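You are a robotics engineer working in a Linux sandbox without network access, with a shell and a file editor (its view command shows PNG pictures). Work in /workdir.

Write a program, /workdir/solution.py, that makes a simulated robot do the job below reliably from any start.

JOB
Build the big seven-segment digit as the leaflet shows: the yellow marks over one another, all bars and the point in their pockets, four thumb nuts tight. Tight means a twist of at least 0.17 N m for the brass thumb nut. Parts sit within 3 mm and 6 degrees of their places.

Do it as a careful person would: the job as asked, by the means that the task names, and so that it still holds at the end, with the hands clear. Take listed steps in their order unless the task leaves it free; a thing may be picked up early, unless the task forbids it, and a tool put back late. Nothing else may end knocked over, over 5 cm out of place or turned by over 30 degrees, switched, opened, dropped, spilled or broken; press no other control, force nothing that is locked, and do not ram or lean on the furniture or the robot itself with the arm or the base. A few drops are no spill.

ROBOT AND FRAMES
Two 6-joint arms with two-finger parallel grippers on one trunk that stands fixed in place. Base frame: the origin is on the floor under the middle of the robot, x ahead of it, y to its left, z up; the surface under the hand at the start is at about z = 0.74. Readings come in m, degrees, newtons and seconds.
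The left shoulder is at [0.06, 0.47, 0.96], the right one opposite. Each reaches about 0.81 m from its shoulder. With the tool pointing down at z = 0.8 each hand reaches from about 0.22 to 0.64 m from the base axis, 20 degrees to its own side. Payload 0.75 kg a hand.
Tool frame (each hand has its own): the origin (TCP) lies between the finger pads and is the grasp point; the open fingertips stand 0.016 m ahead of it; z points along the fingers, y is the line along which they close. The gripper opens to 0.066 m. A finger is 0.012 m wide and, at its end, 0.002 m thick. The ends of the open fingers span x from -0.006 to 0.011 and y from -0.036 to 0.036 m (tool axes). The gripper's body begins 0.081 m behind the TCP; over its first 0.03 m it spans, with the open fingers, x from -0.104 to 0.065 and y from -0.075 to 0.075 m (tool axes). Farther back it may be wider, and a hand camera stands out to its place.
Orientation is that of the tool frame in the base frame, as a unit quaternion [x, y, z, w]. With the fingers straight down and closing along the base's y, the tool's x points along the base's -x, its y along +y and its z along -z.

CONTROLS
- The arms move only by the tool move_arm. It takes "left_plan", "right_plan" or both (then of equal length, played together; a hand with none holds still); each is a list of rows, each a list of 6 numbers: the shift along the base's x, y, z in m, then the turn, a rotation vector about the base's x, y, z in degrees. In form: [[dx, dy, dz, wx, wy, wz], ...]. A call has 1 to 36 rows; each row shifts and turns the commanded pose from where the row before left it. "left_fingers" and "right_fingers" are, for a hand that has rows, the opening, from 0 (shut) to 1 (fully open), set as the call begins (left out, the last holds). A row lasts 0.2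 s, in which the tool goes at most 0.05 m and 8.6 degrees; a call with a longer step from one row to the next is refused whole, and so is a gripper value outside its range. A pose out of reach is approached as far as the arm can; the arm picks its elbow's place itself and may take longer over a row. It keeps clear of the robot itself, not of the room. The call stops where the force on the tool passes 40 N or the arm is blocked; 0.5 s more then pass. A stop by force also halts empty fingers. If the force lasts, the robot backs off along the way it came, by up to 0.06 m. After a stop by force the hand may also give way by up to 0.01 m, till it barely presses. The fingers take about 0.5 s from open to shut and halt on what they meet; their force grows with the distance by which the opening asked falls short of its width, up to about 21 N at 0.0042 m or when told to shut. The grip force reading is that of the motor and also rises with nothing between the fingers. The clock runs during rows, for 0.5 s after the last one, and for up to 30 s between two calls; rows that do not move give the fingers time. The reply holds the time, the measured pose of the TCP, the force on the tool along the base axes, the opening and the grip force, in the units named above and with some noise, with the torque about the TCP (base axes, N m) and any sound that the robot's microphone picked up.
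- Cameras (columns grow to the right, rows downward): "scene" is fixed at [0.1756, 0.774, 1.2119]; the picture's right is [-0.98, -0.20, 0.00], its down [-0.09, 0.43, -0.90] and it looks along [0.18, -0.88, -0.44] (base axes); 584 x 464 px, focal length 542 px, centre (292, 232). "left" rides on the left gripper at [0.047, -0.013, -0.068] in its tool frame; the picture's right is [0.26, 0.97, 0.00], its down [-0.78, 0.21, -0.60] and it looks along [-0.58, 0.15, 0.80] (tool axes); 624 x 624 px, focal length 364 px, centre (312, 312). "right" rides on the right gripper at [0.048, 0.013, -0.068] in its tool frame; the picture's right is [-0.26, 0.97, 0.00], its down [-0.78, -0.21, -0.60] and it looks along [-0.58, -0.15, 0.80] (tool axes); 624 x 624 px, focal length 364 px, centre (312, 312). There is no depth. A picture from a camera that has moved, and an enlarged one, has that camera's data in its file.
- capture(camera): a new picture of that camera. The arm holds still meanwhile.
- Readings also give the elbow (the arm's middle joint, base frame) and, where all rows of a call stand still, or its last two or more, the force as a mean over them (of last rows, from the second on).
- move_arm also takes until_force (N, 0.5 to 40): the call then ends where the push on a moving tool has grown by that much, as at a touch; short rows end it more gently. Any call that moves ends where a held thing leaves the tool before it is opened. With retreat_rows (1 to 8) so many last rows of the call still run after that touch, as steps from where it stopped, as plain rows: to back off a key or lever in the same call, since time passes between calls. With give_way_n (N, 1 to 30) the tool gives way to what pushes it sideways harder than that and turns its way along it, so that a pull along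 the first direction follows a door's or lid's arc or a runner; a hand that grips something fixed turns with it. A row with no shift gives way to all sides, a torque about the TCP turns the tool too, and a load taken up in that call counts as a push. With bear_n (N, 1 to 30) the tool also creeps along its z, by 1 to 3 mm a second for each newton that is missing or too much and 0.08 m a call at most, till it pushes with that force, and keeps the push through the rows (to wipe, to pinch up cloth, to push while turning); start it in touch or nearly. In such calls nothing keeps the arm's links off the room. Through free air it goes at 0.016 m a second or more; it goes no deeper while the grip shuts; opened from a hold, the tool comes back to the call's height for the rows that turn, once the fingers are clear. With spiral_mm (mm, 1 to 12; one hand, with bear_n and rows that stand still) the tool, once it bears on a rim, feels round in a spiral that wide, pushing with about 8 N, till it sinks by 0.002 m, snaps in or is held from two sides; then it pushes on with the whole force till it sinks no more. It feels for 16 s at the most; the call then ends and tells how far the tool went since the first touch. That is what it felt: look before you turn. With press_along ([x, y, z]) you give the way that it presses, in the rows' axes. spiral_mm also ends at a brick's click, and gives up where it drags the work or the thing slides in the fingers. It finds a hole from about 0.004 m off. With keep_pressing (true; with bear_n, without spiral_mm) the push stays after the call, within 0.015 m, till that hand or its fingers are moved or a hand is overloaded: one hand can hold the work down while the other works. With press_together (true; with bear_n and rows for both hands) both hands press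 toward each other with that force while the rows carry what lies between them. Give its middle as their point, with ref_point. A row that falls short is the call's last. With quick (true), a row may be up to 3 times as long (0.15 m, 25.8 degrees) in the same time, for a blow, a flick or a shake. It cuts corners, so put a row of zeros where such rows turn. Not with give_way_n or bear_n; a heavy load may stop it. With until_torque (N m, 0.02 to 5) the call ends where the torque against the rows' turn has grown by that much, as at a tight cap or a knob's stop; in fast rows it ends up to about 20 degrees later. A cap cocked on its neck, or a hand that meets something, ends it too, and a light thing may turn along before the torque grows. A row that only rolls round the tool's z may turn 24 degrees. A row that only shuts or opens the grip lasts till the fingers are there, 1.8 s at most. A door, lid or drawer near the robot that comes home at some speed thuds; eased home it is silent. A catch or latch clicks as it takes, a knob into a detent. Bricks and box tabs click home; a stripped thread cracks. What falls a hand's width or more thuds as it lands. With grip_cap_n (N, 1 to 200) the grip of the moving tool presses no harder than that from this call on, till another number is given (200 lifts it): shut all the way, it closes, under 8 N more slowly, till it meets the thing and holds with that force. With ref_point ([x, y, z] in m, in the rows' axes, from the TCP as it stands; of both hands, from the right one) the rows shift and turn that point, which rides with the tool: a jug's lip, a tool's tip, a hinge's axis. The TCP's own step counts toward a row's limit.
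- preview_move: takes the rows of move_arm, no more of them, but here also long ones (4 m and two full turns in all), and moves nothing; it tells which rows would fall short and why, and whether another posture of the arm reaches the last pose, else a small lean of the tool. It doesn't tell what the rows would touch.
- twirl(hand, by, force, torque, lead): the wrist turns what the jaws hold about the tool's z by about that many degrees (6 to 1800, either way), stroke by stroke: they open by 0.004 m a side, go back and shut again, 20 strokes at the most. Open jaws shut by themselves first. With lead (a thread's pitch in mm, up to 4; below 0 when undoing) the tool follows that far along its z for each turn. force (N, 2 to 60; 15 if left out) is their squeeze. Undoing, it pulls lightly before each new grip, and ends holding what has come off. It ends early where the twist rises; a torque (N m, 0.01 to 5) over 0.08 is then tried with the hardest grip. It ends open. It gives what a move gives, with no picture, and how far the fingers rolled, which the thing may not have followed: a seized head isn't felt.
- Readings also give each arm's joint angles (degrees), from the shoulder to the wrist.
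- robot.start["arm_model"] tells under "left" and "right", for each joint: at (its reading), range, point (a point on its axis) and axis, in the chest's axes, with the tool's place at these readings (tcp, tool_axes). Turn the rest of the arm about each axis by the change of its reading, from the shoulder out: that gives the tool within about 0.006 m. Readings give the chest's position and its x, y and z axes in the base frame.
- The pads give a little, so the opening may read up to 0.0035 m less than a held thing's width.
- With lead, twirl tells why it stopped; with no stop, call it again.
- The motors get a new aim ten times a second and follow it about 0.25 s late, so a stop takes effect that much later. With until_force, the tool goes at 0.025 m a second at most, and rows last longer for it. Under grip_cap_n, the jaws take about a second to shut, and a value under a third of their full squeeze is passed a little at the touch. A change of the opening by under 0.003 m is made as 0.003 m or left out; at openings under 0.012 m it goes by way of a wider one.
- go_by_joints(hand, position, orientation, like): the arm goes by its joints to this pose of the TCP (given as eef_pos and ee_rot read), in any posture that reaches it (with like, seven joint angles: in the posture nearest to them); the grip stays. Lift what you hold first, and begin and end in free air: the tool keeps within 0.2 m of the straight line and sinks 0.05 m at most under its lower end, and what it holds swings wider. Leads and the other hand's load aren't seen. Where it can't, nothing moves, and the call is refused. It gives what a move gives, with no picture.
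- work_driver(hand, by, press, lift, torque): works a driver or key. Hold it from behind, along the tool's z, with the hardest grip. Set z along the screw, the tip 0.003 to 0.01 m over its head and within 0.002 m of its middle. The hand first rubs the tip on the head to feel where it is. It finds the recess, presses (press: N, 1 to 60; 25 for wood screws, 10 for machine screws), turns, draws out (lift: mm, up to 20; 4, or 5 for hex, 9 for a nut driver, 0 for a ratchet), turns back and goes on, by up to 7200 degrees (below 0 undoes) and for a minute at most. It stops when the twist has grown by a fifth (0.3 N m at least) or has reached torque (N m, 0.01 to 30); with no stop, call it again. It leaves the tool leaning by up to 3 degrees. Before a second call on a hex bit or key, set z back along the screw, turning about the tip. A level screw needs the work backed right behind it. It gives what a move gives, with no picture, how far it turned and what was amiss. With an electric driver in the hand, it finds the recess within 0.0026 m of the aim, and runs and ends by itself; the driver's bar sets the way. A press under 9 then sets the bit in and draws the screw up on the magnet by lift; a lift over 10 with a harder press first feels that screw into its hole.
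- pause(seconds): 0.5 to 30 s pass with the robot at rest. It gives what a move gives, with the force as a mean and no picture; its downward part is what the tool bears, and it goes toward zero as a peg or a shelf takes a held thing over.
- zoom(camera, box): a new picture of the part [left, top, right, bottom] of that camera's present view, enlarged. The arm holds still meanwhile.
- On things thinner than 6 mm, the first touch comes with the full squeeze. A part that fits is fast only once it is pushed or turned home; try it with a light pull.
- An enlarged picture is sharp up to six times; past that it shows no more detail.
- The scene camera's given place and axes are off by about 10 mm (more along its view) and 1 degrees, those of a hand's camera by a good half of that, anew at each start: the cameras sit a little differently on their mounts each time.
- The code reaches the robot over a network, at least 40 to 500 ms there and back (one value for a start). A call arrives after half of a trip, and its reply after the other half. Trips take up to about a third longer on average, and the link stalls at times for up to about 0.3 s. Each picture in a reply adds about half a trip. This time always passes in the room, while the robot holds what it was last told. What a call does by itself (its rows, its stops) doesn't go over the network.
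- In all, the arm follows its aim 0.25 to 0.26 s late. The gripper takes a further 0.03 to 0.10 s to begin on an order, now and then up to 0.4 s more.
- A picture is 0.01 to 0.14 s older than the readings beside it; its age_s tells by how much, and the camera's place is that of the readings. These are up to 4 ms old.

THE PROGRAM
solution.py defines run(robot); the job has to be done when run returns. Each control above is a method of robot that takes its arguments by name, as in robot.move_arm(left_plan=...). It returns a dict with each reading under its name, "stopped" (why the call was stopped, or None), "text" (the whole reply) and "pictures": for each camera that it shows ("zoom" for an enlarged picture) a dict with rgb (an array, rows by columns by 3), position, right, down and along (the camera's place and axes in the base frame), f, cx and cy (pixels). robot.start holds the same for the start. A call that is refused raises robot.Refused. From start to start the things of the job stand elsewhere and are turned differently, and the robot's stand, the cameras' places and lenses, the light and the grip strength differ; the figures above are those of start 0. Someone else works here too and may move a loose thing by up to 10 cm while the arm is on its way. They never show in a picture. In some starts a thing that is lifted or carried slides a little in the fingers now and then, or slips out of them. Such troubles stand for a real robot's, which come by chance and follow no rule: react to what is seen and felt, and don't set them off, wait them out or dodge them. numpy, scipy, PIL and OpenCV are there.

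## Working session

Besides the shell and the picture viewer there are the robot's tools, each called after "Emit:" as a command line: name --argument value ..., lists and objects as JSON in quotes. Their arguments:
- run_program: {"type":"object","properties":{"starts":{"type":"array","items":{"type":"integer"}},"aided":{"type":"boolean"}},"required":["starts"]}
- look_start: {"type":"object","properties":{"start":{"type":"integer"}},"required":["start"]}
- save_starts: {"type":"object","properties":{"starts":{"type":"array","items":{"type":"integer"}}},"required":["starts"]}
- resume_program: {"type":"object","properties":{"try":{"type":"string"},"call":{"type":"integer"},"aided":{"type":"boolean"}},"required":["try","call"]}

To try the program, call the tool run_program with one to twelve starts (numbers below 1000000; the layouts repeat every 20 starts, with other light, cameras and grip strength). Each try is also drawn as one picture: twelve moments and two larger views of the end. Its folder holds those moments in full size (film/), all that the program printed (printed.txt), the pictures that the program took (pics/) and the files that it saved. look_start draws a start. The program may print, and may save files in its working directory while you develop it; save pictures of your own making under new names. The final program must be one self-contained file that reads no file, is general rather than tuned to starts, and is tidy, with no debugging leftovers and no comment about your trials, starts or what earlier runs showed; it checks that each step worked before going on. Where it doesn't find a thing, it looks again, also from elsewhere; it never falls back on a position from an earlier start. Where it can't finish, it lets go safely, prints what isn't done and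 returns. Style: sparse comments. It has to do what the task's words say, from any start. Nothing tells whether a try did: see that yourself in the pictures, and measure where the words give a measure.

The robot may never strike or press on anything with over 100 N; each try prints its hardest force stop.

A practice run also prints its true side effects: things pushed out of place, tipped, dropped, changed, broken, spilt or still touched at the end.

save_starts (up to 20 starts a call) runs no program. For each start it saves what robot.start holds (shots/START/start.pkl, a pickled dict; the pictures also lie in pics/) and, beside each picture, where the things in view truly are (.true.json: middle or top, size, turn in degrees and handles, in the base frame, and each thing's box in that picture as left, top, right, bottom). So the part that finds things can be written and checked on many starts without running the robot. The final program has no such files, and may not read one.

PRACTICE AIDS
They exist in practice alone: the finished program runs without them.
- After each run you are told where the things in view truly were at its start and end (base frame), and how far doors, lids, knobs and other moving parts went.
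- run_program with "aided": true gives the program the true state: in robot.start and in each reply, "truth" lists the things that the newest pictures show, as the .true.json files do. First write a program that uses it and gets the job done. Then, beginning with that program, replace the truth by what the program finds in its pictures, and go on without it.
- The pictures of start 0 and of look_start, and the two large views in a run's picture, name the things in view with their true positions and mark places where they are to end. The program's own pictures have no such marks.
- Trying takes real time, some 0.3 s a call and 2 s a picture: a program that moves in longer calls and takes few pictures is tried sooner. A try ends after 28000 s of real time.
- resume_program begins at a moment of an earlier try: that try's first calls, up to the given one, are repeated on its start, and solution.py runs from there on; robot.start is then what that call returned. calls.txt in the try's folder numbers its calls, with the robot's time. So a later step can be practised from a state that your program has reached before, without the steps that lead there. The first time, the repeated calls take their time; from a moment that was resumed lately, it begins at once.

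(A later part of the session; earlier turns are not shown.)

```bash
cd /workdir; wc -l src/*.py; cat dev/mk.sh dev/full.py dev/rec.py
```

```text
  100 src/a_base.py
  185 src/b_arm.py
  169 src/c_shapes.py
   35 src/d_outline.py
   79 src/e_world.py
  148 src/f_vision.py
   81 src/g_plates.py
  146 src/h_parts.py
  155 src/i_hand.py
  212 src/j_plan.py
  170 src/k_sight.py
  144 src/l_carry.py
   80 src/m_nuts.py
  156 src/n_job.py
 1860 total
#!/bin/bash
cat $(ls src/*.py | grep -v z_run) dev/rec.py "$@" > solution.py
cat >> solution.py <<'F'
def run(robot):
    robot=Rec(robot)
    try: main(robot)
    finally: robot.save()
F
python3 -c "compile(open('solution.py').read(),'s','exec')"
def main(robot):
    job=Builder(robot)
    try: job.build()
    except Trouble as e: print('GAVE UP',e)
    job.finish()
    print('\nLEFT',[n for n,ps in STEPS if not all(job.done(p) for p in ps)])


import pickle, time, os
LOG=[]
class Rec:
    def __init__(s,robot):
        s.r=robot; s.start=robot.start; s.Refused=robot.Refused
        s.add('start',{},robot.start)
    def add(s,name,kw,r):
        d={k:v for k,v in r.items() if k!='pictures'}
        d['pictures']={c:{a:b for a,b in p.items() if a!='rgb'} for c,p in r['pictures'].items()}
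        LOG.append((name,kw,d))
    def __getattr__(s,name):
        def f(**kw):
            r=getattr(s.r,name)(**kw); s.add(name,kw,r); return r
        return f
    def save(s):
        pickle.dump(LOG,open('log.pkl','wb'))
def note(**k): LOG[-1][2].update(k)
np.set_printoptions(suppress=True,linewidth=200,precision=2)
def describe(world): return [(t.shape.name,t.pose.copy(),None if t.seat is None else t.seat.copy()) for t in world.things]
SHAPES={s.name:s for s in (BASE,BOARD,REFLECTOR,SPACER,NUT,BAR,POINT)}
def restore(world,things):
    world.things=[]
    for n,p,s in things:
        t=Thing(SHAPES[n],p); t.seat=s; world.things.append(t)
HANDKEYS='offset mount nominal_mount shift q command aim bias synced shut width parked calibrated grip'.split()
def checkpoint(job,name):
    st=dict(things=describe(job.world),call=len(LOG)-1+BASECALL[0],hands=[{k:getattr(h,k) for k in HANDKEYS}|dict(lens={k:v for k,v in h.lens.items() if k!='rgb'},held=h.held and job.world.things.index(h.held)) for h in job.hands])
    pickle.dump(st,open(f'{name}.ck','wb')); print('checkpoint',name,'call',st['call'])
BASECALL=[0]
def resumed(cls,robot,file):
    st=pickle.load(open(file,'rb')); BASECALL[0]=st['call']
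    class R: pass
    old=robot.start; s=dict(old); s['pictures']={sd:h['lens']|dict(rgb=np.zeros((624,624,3),'u1')) for sd,h in zip(('left','right'),st['hands'])}
    s.setdefault('chest position',[0,0,.96])
    for sd in ('left','right'):
        for k,v in (('_joint angles',[0,0,0,90,0,90,0]),('_eef_pos',[.3,0,1]),('_ee_rot',[0,1,0,0]),('_gripper_width',.066),('_grasp_force',0),('_force',[0,0,0]),('_torque',[0,0,0])): s.setdefault(sd+k,v)
    robot.start=s; job=cls(robot); restore(job.world,st['things'])
    for h,d in zip(job.hands,st['hands']):
        for k in HANDKEYS: setattr(h,k,d.get(k,getattr(h,k)))
        if 'aim' not in d: h.aim=h.forward(h.command)
        h.held=None if d['held'] is None else job.world.things[d['held']]
    pickle.dump(st,open('resumed.ck','wb'))
    return job
import builtins
_OUT=open('out.txt','a') if 'Builder' in globals() and not os.path.exists('lib.py') else None
def print(*a,**k):
    if _OUT is None: return builtins.print(*a,**k)
    builtins.print(*a,**k,file=_OUT); _OUT.flush()
    if a and isinstance(a[0],str) and a[0].strip().startswith(('TROUBLE','GAVE','LEFT')): builtins.print(a[0].strip(),*a[1:])
```

```bash
cd /workdir; cat src/a_base.py src/b_arm.py src/c_shapes.py
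```

```text
"""Builds the big seven-segment digit with two soft arms, guided by the hand cameras."""
import contextlib
import functools
import itertools
import math

import cv2
import numpy as np
from scipy.spatial import ConvexHull
from scipy.spatial.transform import Rotation

MM = 0.001
EX, EY, EZ = np.eye(3)


def unit(v):
    v = np.asarray(v, float)
    return v / np.maximum(np.linalg.norm(v, axis=-1, keepdims=True), 1e-12)


def norm(v):
    return float(np.linalg.norm(v))


def rot(vector):
    return cv2.Rodrigues(np.asarray(vector, float))[0]


def turn(axis, degrees):
    return rot(unit(axis) * np.radians(degrees))


def spin(axis, radians):
    """Rotations about the x, y or z axis (0, 1, 2) for a whole array of angles."""
    first, second = (axis + 1) % 3, (axis + 2) % 3
    result = np.zeros(np.shape(radians) + (3, 3))
    result[..., axis, axis] = 1
    result[..., first, first] = result[..., second, second] = np.cos(radians)
    result[..., second, first], result[..., first, second] = np.sin(radians), -np.sin(radians)
    return result


def rotvec(matrix):
    return Rotation.from_matrix(matrix[:3, :3]).as_rotvec()


def frame(position=(0, 0, 0), rotation=None):
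    pose = np.eye(4)
    pose[:3, 3] = position
    if rotation is not None:
        pose[:3, :3] = rotation
    return pose


def inv(pose):
    return frame(-pose[:3, :3].T @ pose[:3, 3], pose[:3, :3].T)


def apply(pose, points):
    return np.asarray(points, float) @ pose[:3, :3].T + pose[:3, 3]


def moved(poses, shift):
    return frame(shift) @ poses


def nudged(pose, step):
    """The pose shifted by step[:3] and turned about its own origin by step[3:], in the outer axes."""
    return frame(pose[:3, 3] + step[:3], rot(step[3:]) @ pose[:3, :3])


def gap(goal, pose):
    return np.r_[goal[:3, 3] - pose[:3, 3], rotvec(goal[:3, :3] @ pose[:3, :3].T)]


def angle(a, b):
    return float(np.degrees(np.arccos(np.clip(unit(a) @ unit(b), -1, 1))))


def yaw_of(pose):
    return float(np.degrees(np.arctan2(pose[1, 0], pose[0, 0])))


def wrap(degrees, period=360):
    return (degrees + period / 2) % period - period / 2


def tilt_of(pose):
    return angle(pose[:3, 2], EZ)


def aligning(a, b):
    """The smallest rotation that takes direction a to direction b."""
    axis = np.cross(a, b)
    return turn(axis, angle(a, b)) if norm(axis) > 1e-9 else np.eye(3)


def E6(e): return str((e * np.repeat([1e3, 57.3], 3)).round(1).tolist()).replace(', ', ' ')  #dbg
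class Trouble(Exception):
    """A step did not work out; the work is looked at again before going on."""


DOWN = np.diag([-1.0, 1.0, -1.0])
LINKS = np.array([[0, 0, 0], [0.05955, 0, 0.3], [0, 0, 0.3], [0, 0, 0], [0, 0, 0], [0, 0, 0.1998]])
LOWEST = np.radians([-170, -100, 26, -170, 15, -170])
HIGHEST = np.radians([170, 66, 170, 170, 122, 170])
PLAY = np.radians([0.27, 0.64, 0.36, 0, 0, 0.42])
FLICK = np.radians([0, 0, 0, 0, 0, 1.3])
SOFTNESS = np.radians([0, 0.15, 0.135, 0.7, 0.35, 0])
WEIGHTS = np.array([7.8, 8.8, 7.8])
FULL_OPENING = 0.066


def pointing(yaw, pitch=0.0, roll=0.0):
    """A tool orientation; a positive pitch leans the fingertips toward the camera's side."""
    return turn(EZ, yaw) @ DOWN @ turn(EY, pitch) @ turn(EX, roll)


def read_pose(reply, side):
    return frame(reply[side + '_eef_pos'], Rotation.from_quat(reply[side + '_ee_rot']).as_matrix())


def camera_pose(picture):
    left, _, right = np.linalg.svd(np.array([picture['right'], picture['down'], picture['along']]).T)
    return frame(picture['position'], left @ right)


def steps(start, end, pace=1.0):
    """Joint positions on the way to the end, close enough to be rows."""
    swing = np.abs(end - start)
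    count = math.ceil(max(swing.sum() / 0.14, swing[:3].sum() / 0.06, 1e-6) / pace)
    return list(np.linspace(start, end, count + 1)[1:])


class Arm:
    """One arm. Poses are true ones: the joints' readings plus their calibrated offsets."""

    def __init__(self, robot, side):
        self.robot, self.side = robot, side
        self.sign = 1 if side == 'left' else -1
        self.shoulder = np.array(robot.start['chest position']).round(3) + [0.06, 0.47 * self.sign, 0]
        self.axes = np.array([-self.sign * EZ, EY, EY, -self.sign * EZ, EY, -self.sign * EZ])
        self.offset, self.shift, self.bias = np.zeros(6), np.zeros(3), np.zeros(6)
        self.synced, self.shut = False, False
        self.take(robot.start)
        self.command = self.q - self.sag(self.q)
        self.aim = self.forward(self.command)
        self.nominal_mount = inv(self.forward(self.q)) @ camera_pose(robot.start['pictures'][side])
        self.mount = self.nominal_mount

    def chain(self, q):
        point, rotation, points, axes = self.shoulder, np.eye(3), [], []
        for axis, link, amount in zip(self.axes, LINKS, q):
            points.append(point)
            axes.append(rotation @ axis)
            rotation = rotation @ rot(axis * amount)
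            point = point + rotation @ link
        return frame(point, rotation), np.array(points), np.array(axes)

    def forward(self, q):
        return self.chain(q)[0]

    def jacobian(self, q, at=np.zeros(3)):
        pose, points, axes = self.chain(q)
        return np.c_[np.cross(axes, apply(pose, at) - points), axes].T

    def solve(self, poses):
        """The joint readings that put the tool at each pose; not numbers where it is out of reach."""
        x, y, z = np.moveaxis(poses[..., :3, 3] - LINKS[5, 2] * poses[..., :3, 2] - self.shoulder - self.shift, -1, 0)
        upper, fore, skew = norm(LINKS[1]), LINKS[2, 2], math.atan2(LINKS[1, 0], LINKS[1, 2])
        cosine = np.clip((x * x + y * y + z * z - upper ** 2 - fore ** 2) / (2 * upper * fore), -1, 1)
        bend, heading = np.arccos(cosine), np.arctan2(y, x)
        lean = np.arctan2(np.hypot(x, y), z) - np.arctan2(fore * np.sin(bend), upper + fore * cosine)
        wrist = np.swapaxes(spin(2, heading) @ spin(1, lean + bend), -1, -2) @ poses[..., :3, :3]
        q = np.stack([-self.sign * heading, lean - skew, bend + skew,
                      -self.sign * np.arctan2(wrist[..., 1, 2], wrist[..., 0, 2]),
                      np.arccos(np.clip(wrist[..., 2, 2], -1, 1)),
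                      -self.sign * np.arctan2(wrist[..., 2, 1], -wrist[..., 2, 0])], -1) - self.offset
        return np.where(((q > LOWEST) & (q < HIGHEST)).all(-1, keepdims=True), q, np.nan)

    def pose_at(self, q):
        return moved(self.forward(q + self.offset), self.shift)

    @property
    def pose(self):
        return self.pose_at(self.q)

    def refined(self, q, measured, spread):
        """The joints near q that best explain a measured tool pose."""
        weights = np.r_[np.full(3, 1e4), np.full(3, 1 / spread)]
        system = np.r_[self.jacobian(q) * weights[:, None], np.eye(6) * 2e3]
        wanted = np.r_[gap(measured, self.forward(q)) * weights, np.zeros(6)]
        return q + np.linalg.lstsq(system, wanted, rcond=None)[0]

    def take(self, reply):
        rounded = np.radians(np.delete(reply[self.side + '_joint angles'], 2))
        self.q = self.refined(rounded, read_pose(reply, self.side), 7e-4)
        self.width = reply[self.side + '_gripper_width']
        self.squeeze = reply[self.side + '_grasp_force']
        self.force = np.array(reply[self.side + '_force'])
        self.torque = np.array(reply[self.side + '_torque'])

    def sag(self, q):
        """How far each joint hangs from its command."""
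        pose, points, axes = self.chain(q)
        centres = [(points[1] + points[2]) / 2, (points[2] + points[4]) / 2, apply(pose, -0.11 * EZ)]
        torques = [sum(weight * np.cross(EZ, centre - points[joint]) @ axes[joint]
                       for weight, centre, last in zip(WEIGHTS, centres, (1, 3, 5)) if joint <= last) for joint in range(6)]
        return SOFTNESS * torques + self.bias

    def synchronise(self):
        """Sets the commanded pose outright, so that it is known exactly."""
        pose = self.forward(self.command)
        try:
            self.take(self.robot.go_by_joints(
                hand=self.side, position=pose[:3, 3].tolist(), orientation=Rotation.from_matrix(pose[:3, :3]).as_quat().tolist(),
                like=np.insert(np.degrees(self.command), 2, 0).tolist()))
            self.aim, self.synced = pose, True
        except self.robot.Refused:
            pass

    def row_to(self, pose):
        """The next row, in the robot's own resolution, so that rounding does not add up."""
        step = gap(pose, self.aim)
        row = np.r_[step[:3].round(4), np.degrees(step[3:]).round(2)]
        self.aim = nudged(self.aim, np.r_[row[:3], np.radians(row[3:])])
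        return row

    def send(self, commands, **options):
        """Plays joint commands as rows."""
        if not np.isfinite(commands).all():
            raise Trouble('the ' + self.side + ' arm cannot reach that far')
        for first in range(0, len(commands), 36):
            plan = np.array([self.row_to(self.forward(q)) for q in commands[first:first + 36]])
            try:
                reply = self.robot.move_arm(**{self.side + '_plan': plan.tolist()}, **options)
                self.take(reply)
                self.command, stopped = commands[first + len(plan) - 1], reply['stopped']
            except self.robot.Refused as refusal:
                stopped = refusal
            note(side=self.side, q=self.q, c=self.command, sag=self.sag(self.q))  #dbg
            if stopped or np.abs(self.q - self.command).max() > np.radians(9):
                self.command, self.synced = self.q - self.sag(self.q), False
                self.aim = self.forward(self.command)
                raise Trouble(f'the {self.side} arm stopped ({stopped or "it fell short"})')

    def through(self, waypoints, pace=1.0):
        """Goes through these joint positions, with the sag and the joints' play taken up."""
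        commands = [self.command]
        for before, q in zip([self.q, *waypoints], waypoints):
            commands += steps(commands[-1], q - self.sag(q) + PLAY * np.clip((q - before) / np.radians(0.1), -1, 1), pace)
        self.send(commands[1:] + commands[-1:])

    def nudge(self, error, at, levers, push=0.0, care=1.0, touching=False):
        """One step that takes the tool's point `at` through this error.

        Joints that stick land only roughly, so they are held in the middle of their play unless they are needed.
        Small turns are only followed along with a larger one, hence the flick of the last joint.
        """
        weights = np.r_[1, 1, 0.6, levers]
        jacobian = self.jacobian(self.q + self.offset, at) * weights[:, None]
        scatter = (care * np.radians([0.1, 0.05, 0.13, 0, 0, 0]) * np.linalg.norm(jacobian, axis=0)) ** 2
        best = None
        for turning, shoulder, elbow in itertools.product((0, 1), repeat=3):
            free = np.array([turning, shoulder or push > 0, elbow, 1, 1, 1])
            change = np.linalg.lstsq(np.r_[jacobian * free, np.eye(6) * 0.01], np.r_[error * weights, np.zeros(6)], rcond=None)[0]
            cost = norm(jacobian @ change - error * weights) ** 2 + scatter @ free
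            if best is None or cost < best[0]:
                best = cost, change, np.r_[(np.sign(change) * free)[:5], 1]
        _, change, way = best
        if push > 0:
            change[1], way[1] = max(change[1], 0) + push / np.hypot(*(self.pose[:2, 3] - self.shoulder[:2])), 1
        command = self.q + change - self.sag(self.q) + PLAY * way
        self.send(steps(self.command, command - FLICK) + [command])
        if not touching:
            self.bias[3:5] += 0.25 * (self.q - self.command - self.sag(self.q))[3:5]

    def fingers(self, opening):
        """Sets the opening with the arm at rest, and waits till the fingers are there or grip."""
        opening, self.shut = min(opening, FULL_OPENING), opening == 0
        rest = np.where(PLAY > 0, self.q - self.sag(self.q), self.command)
        for _ in range(4):
            self.send([rest] * 2, **{self.side + '_fingers': float(opening / FULL_OPENING)})
            if abs(self.width - opening) < 0.004 or (self.shut and self.squeeze > 12):
                return


GOLD, RED, GREEN, PALE, DARK, ANY = range(6)


def box(x0, x1, y0, y1):
    return np.array([(x0, y0), (x1, y0), (x1, y1), (x0, y1)], float)


def oblong(x, y, length, width):
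    return box(x - length / 2, x + length / 2, y - width / 2, y + width / 2)


def circle(x, y, radius, sides=32):
    turns = (np.arange(sides) + 0.5) * 2 * np.pi / sides
    return np.c_[x + radius * np.cos(turns), y + radius * np.sin(turns)]


def raised(outline, z):
    return np.c_[outline, np.full(len(outline), z)] * MM


def hull_planes(points):
    planes = ConvexHull(points).equations
    return planes[np.unique(planes.round(6), axis=0, return_index=True)[1]]


def moved_planes(pose, planes):
    normals = planes[:, :3] @ pose[:3, :3].T
    return np.c_[normals, planes[:, 3] - normals @ pose[:3, 3]]


class Shape:
    """A thing's model, given in millimetres: edges to look for, and convex solids that take up room."""

    def __init__(self, name, paint, step):
        self.name, self.paint, self.step = name, paint, step * MM
        self.solids, self.hulls, self.rows = [], [], []

    def edge(self, start, end, faces, inward, paint, kind):
        count = max(1, round(norm(end - start) / self.step))
        for share in (np.arange(count) + 0.5) / count:
            self.rows.append(np.r_[start + (end - start) * share, unit(end - start), *faces, inward, paint, kind])

    def sides(self, outline, z):
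        ring = raised(outline, z)
        return [(a, b, unit(np.cross(b - a, EZ))) for a, b in zip(ring, np.roll(ring, -1, 0))]

    def solid(self, points):
        self.hulls.append(points)
        self.solids.append(hull_planes(points))

    def prism(self, outline, low, high, paint=None, rims=(True, True), creases=False):
        """An upright block. Its edges count on the thing's outline, and the top rim everywhere."""
        paint = self.paint if paint is None else paint
        self.solid(np.r_[raised(outline, low), raised(outline, high)])
        for z, face, wanted in zip((low, high), (-EZ, EZ), rims):
            for a, b, out in self.sides(outline, z) if wanted else ():
                self.edge(a, b, (face, out), -face - out, paint, creases)
        sides = self.sides(outline, low)
        for (a, _, out), (_, _, before) in zip(sides, sides[-1:] + sides):
            self.edge(a, a + EZ * (high - low) * MM, (before, out), -before - out, paint, 0)

    def patch(self, outline, z, paint, face=EZ):
        """A painted area on a face, or with paint ANY the rim of a hole."""
        for a, b, out in self.sides(outline, z):
            self.edge(a, b, (face, face), -out, paint, 2)

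    def finish(self, face=()):
        table = np.array(self.rows)
        self.points, self.tangents, self.face_a, self.face_b, self.inward = np.split(table[:, :15], 5, axis=1)
        self.paints, self.kinds = table[:, 15:].T.astype(int)
        self.corners = np.concatenate(self.hulls)
        self.mark = self.points[self.paints == GOLD].mean(0) if GOLD in self.paints else None
        self.middle = (self.corners.min(0) + self.corners.max(0)) / 2
        self.height = self.corners[:, 2].max()
        self.radius = np.linalg.norm(self.corners - self.middle, axis=1).max()
        cloud = np.concatenate([self.points, *face])
        self.cloud = cloud[np.unique((cloud / self.step / 1.3).round(), axis=0, return_index=True)[1]]
        self.top = self.hulls[0][:, 2].max()
        return self


STUDS = np.array([(x, y, 0) for x in (92, -92) for y in (48, -48)]) * MM
CROSS_BARS = [(56, 0), (0, 0), (-56, 0)]
UPRIGHT_BARS = [(28, 28), (28, -28), (-28, 28), (-28, -28)]
POINT_PLACE = (-56, -48)
CHIP_X = -34


def plate_face(z, windows=False):
    grid = np.array(list(itertools.product(range(-100, 101, 8), range(-56, 57, 8))))
    return [raised(grid[~(windows & (np.abs(np.abs(grid) - (28, 0)) < 18).all(1))], z)]


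def segments(length, width):
    return ([oblong(x, y, width, length) for x, y in CROSS_BARS]
            + [oblong(x, y, length, width) for x, y in UPRIGHT_BARS])


def base_shape():
    shape = Shape('base', PALE, 4)
    shape.prism(oblong(0, 0, 215.2, 123), 2, 11.4, creases=True)
    shape.patch(box(-107, -87.9, -35.1, 35.1), 12.5, GOLD)
    for x, y, _ in STUDS / MM:
        shape.prism(circle(x, y, 2.9, 16), 12, 68, ANY, rims=(False, False))
    return shape.finish(plate_face(12))


def board_shape():
    shape = Shape('lamp board', GREEN, 4)
    shape.prism(oblong(0, 0, 211.8, 123.8), 1, 2.4)
    shape.prism(oblong(CHIP_X, 0, 14, 26), 2.4, 15, DARK)
    shape.patch(box(-103.2, -90.8, -30.2, 30.2), 2.8, GOLD)
    for outline in segments(38.5, 7.1):
        shape.patch(outline, 2.8, ANY)
    for x, y, _ in STUDS / MM:
        shape.patch(circle(x, y, 3.6, 8), 2.4, ANY)
    return shape.finish(plate_face(2.4))


def reflector_shape():
    shape = Shape('reflector', DARK, 4)
    shape.prism(oblong(0, 0, 211.8, 123.9), 0.5, 10)
    shape.patch(box(-103.2, -90.8, -30.2, 30.2), 10.4, GOLD)
    for outline in segments(38.7, 12.7) + [oblong(x, 0, 34, 34) for x in (-28, 28)]:
        shape.patch(outline, 10, ANY)
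    shape.patch(circle(*POINT_PLACE, 5.4, 12), 10, ANY)
    for x, y, _ in STUDS / MM:
        shape.prism(circle(x, y, 9, 16), 10, 20.1, rims=(False, True))
        shape.patch(circle(x, y, 3.5, 8), 20.1, ANY)
    return shape.finish(plate_face(10, windows=True))


def spacer_shape():
    shape = Shape('spacer', PALE, 1.5)
    shape.prism(circle(0, 0, 7.5), 0, 20, creases=True)
    shape.patch(circle(0, 0, 3.35, 20), 20, ANY)
    shape.patch(circle(0, 0, 3.35, 20), 0, ANY, -EZ)
    return shape.finish()


def nut_shape():
    shape = Shape('nut', GOLD, 1.5)
    shape.prism(circle(0, 0, 12.5, 12), 5, 15, creases=True)
    shape.prism(circle(0, 0, 6.5, 20), 0, 5, rims=(True, False))
    shape.patch(circle(0, 0, 3.3, 28), 15, ANY)
    shape.patch(circle(0, 0, 3.3, 28), 0, ANY, -EZ)
    return shape.finish()


def bar_shape():
    shape = Shape('bar', RED, 2)
    head = np.array([(-26, 0), (-19, -7), (19, -7), (26, 0), (19, 7), (-19, 7)]) * (0.993, 0.98)
    shape.prism(head, 10, 21.8, creases=True)
    shape.prism(oblong(0, 0, 38, 12), 1, 10, rims=(True, False), creases=True)
    return shape.finish()


def point_shape():
    shape = Shape('point', RED, 1.5)
    shape.prism(circle(0, 0, 7), 10, 21.8, creases=True)
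    shape.prism(circle(0, 0, 5), 1, 10, rims=(True, False), creases=True)
    return shape.finish()


BASE, BOARD, REFLECTOR = base_shape(), board_shape(), reflector_shape()
SPACER, NUT, BAR, POINT = spacer_shape(), nut_shape(), bar_shape(), point_shape()
PLATES = (BASE, BOARD, REFLECTOR)
```

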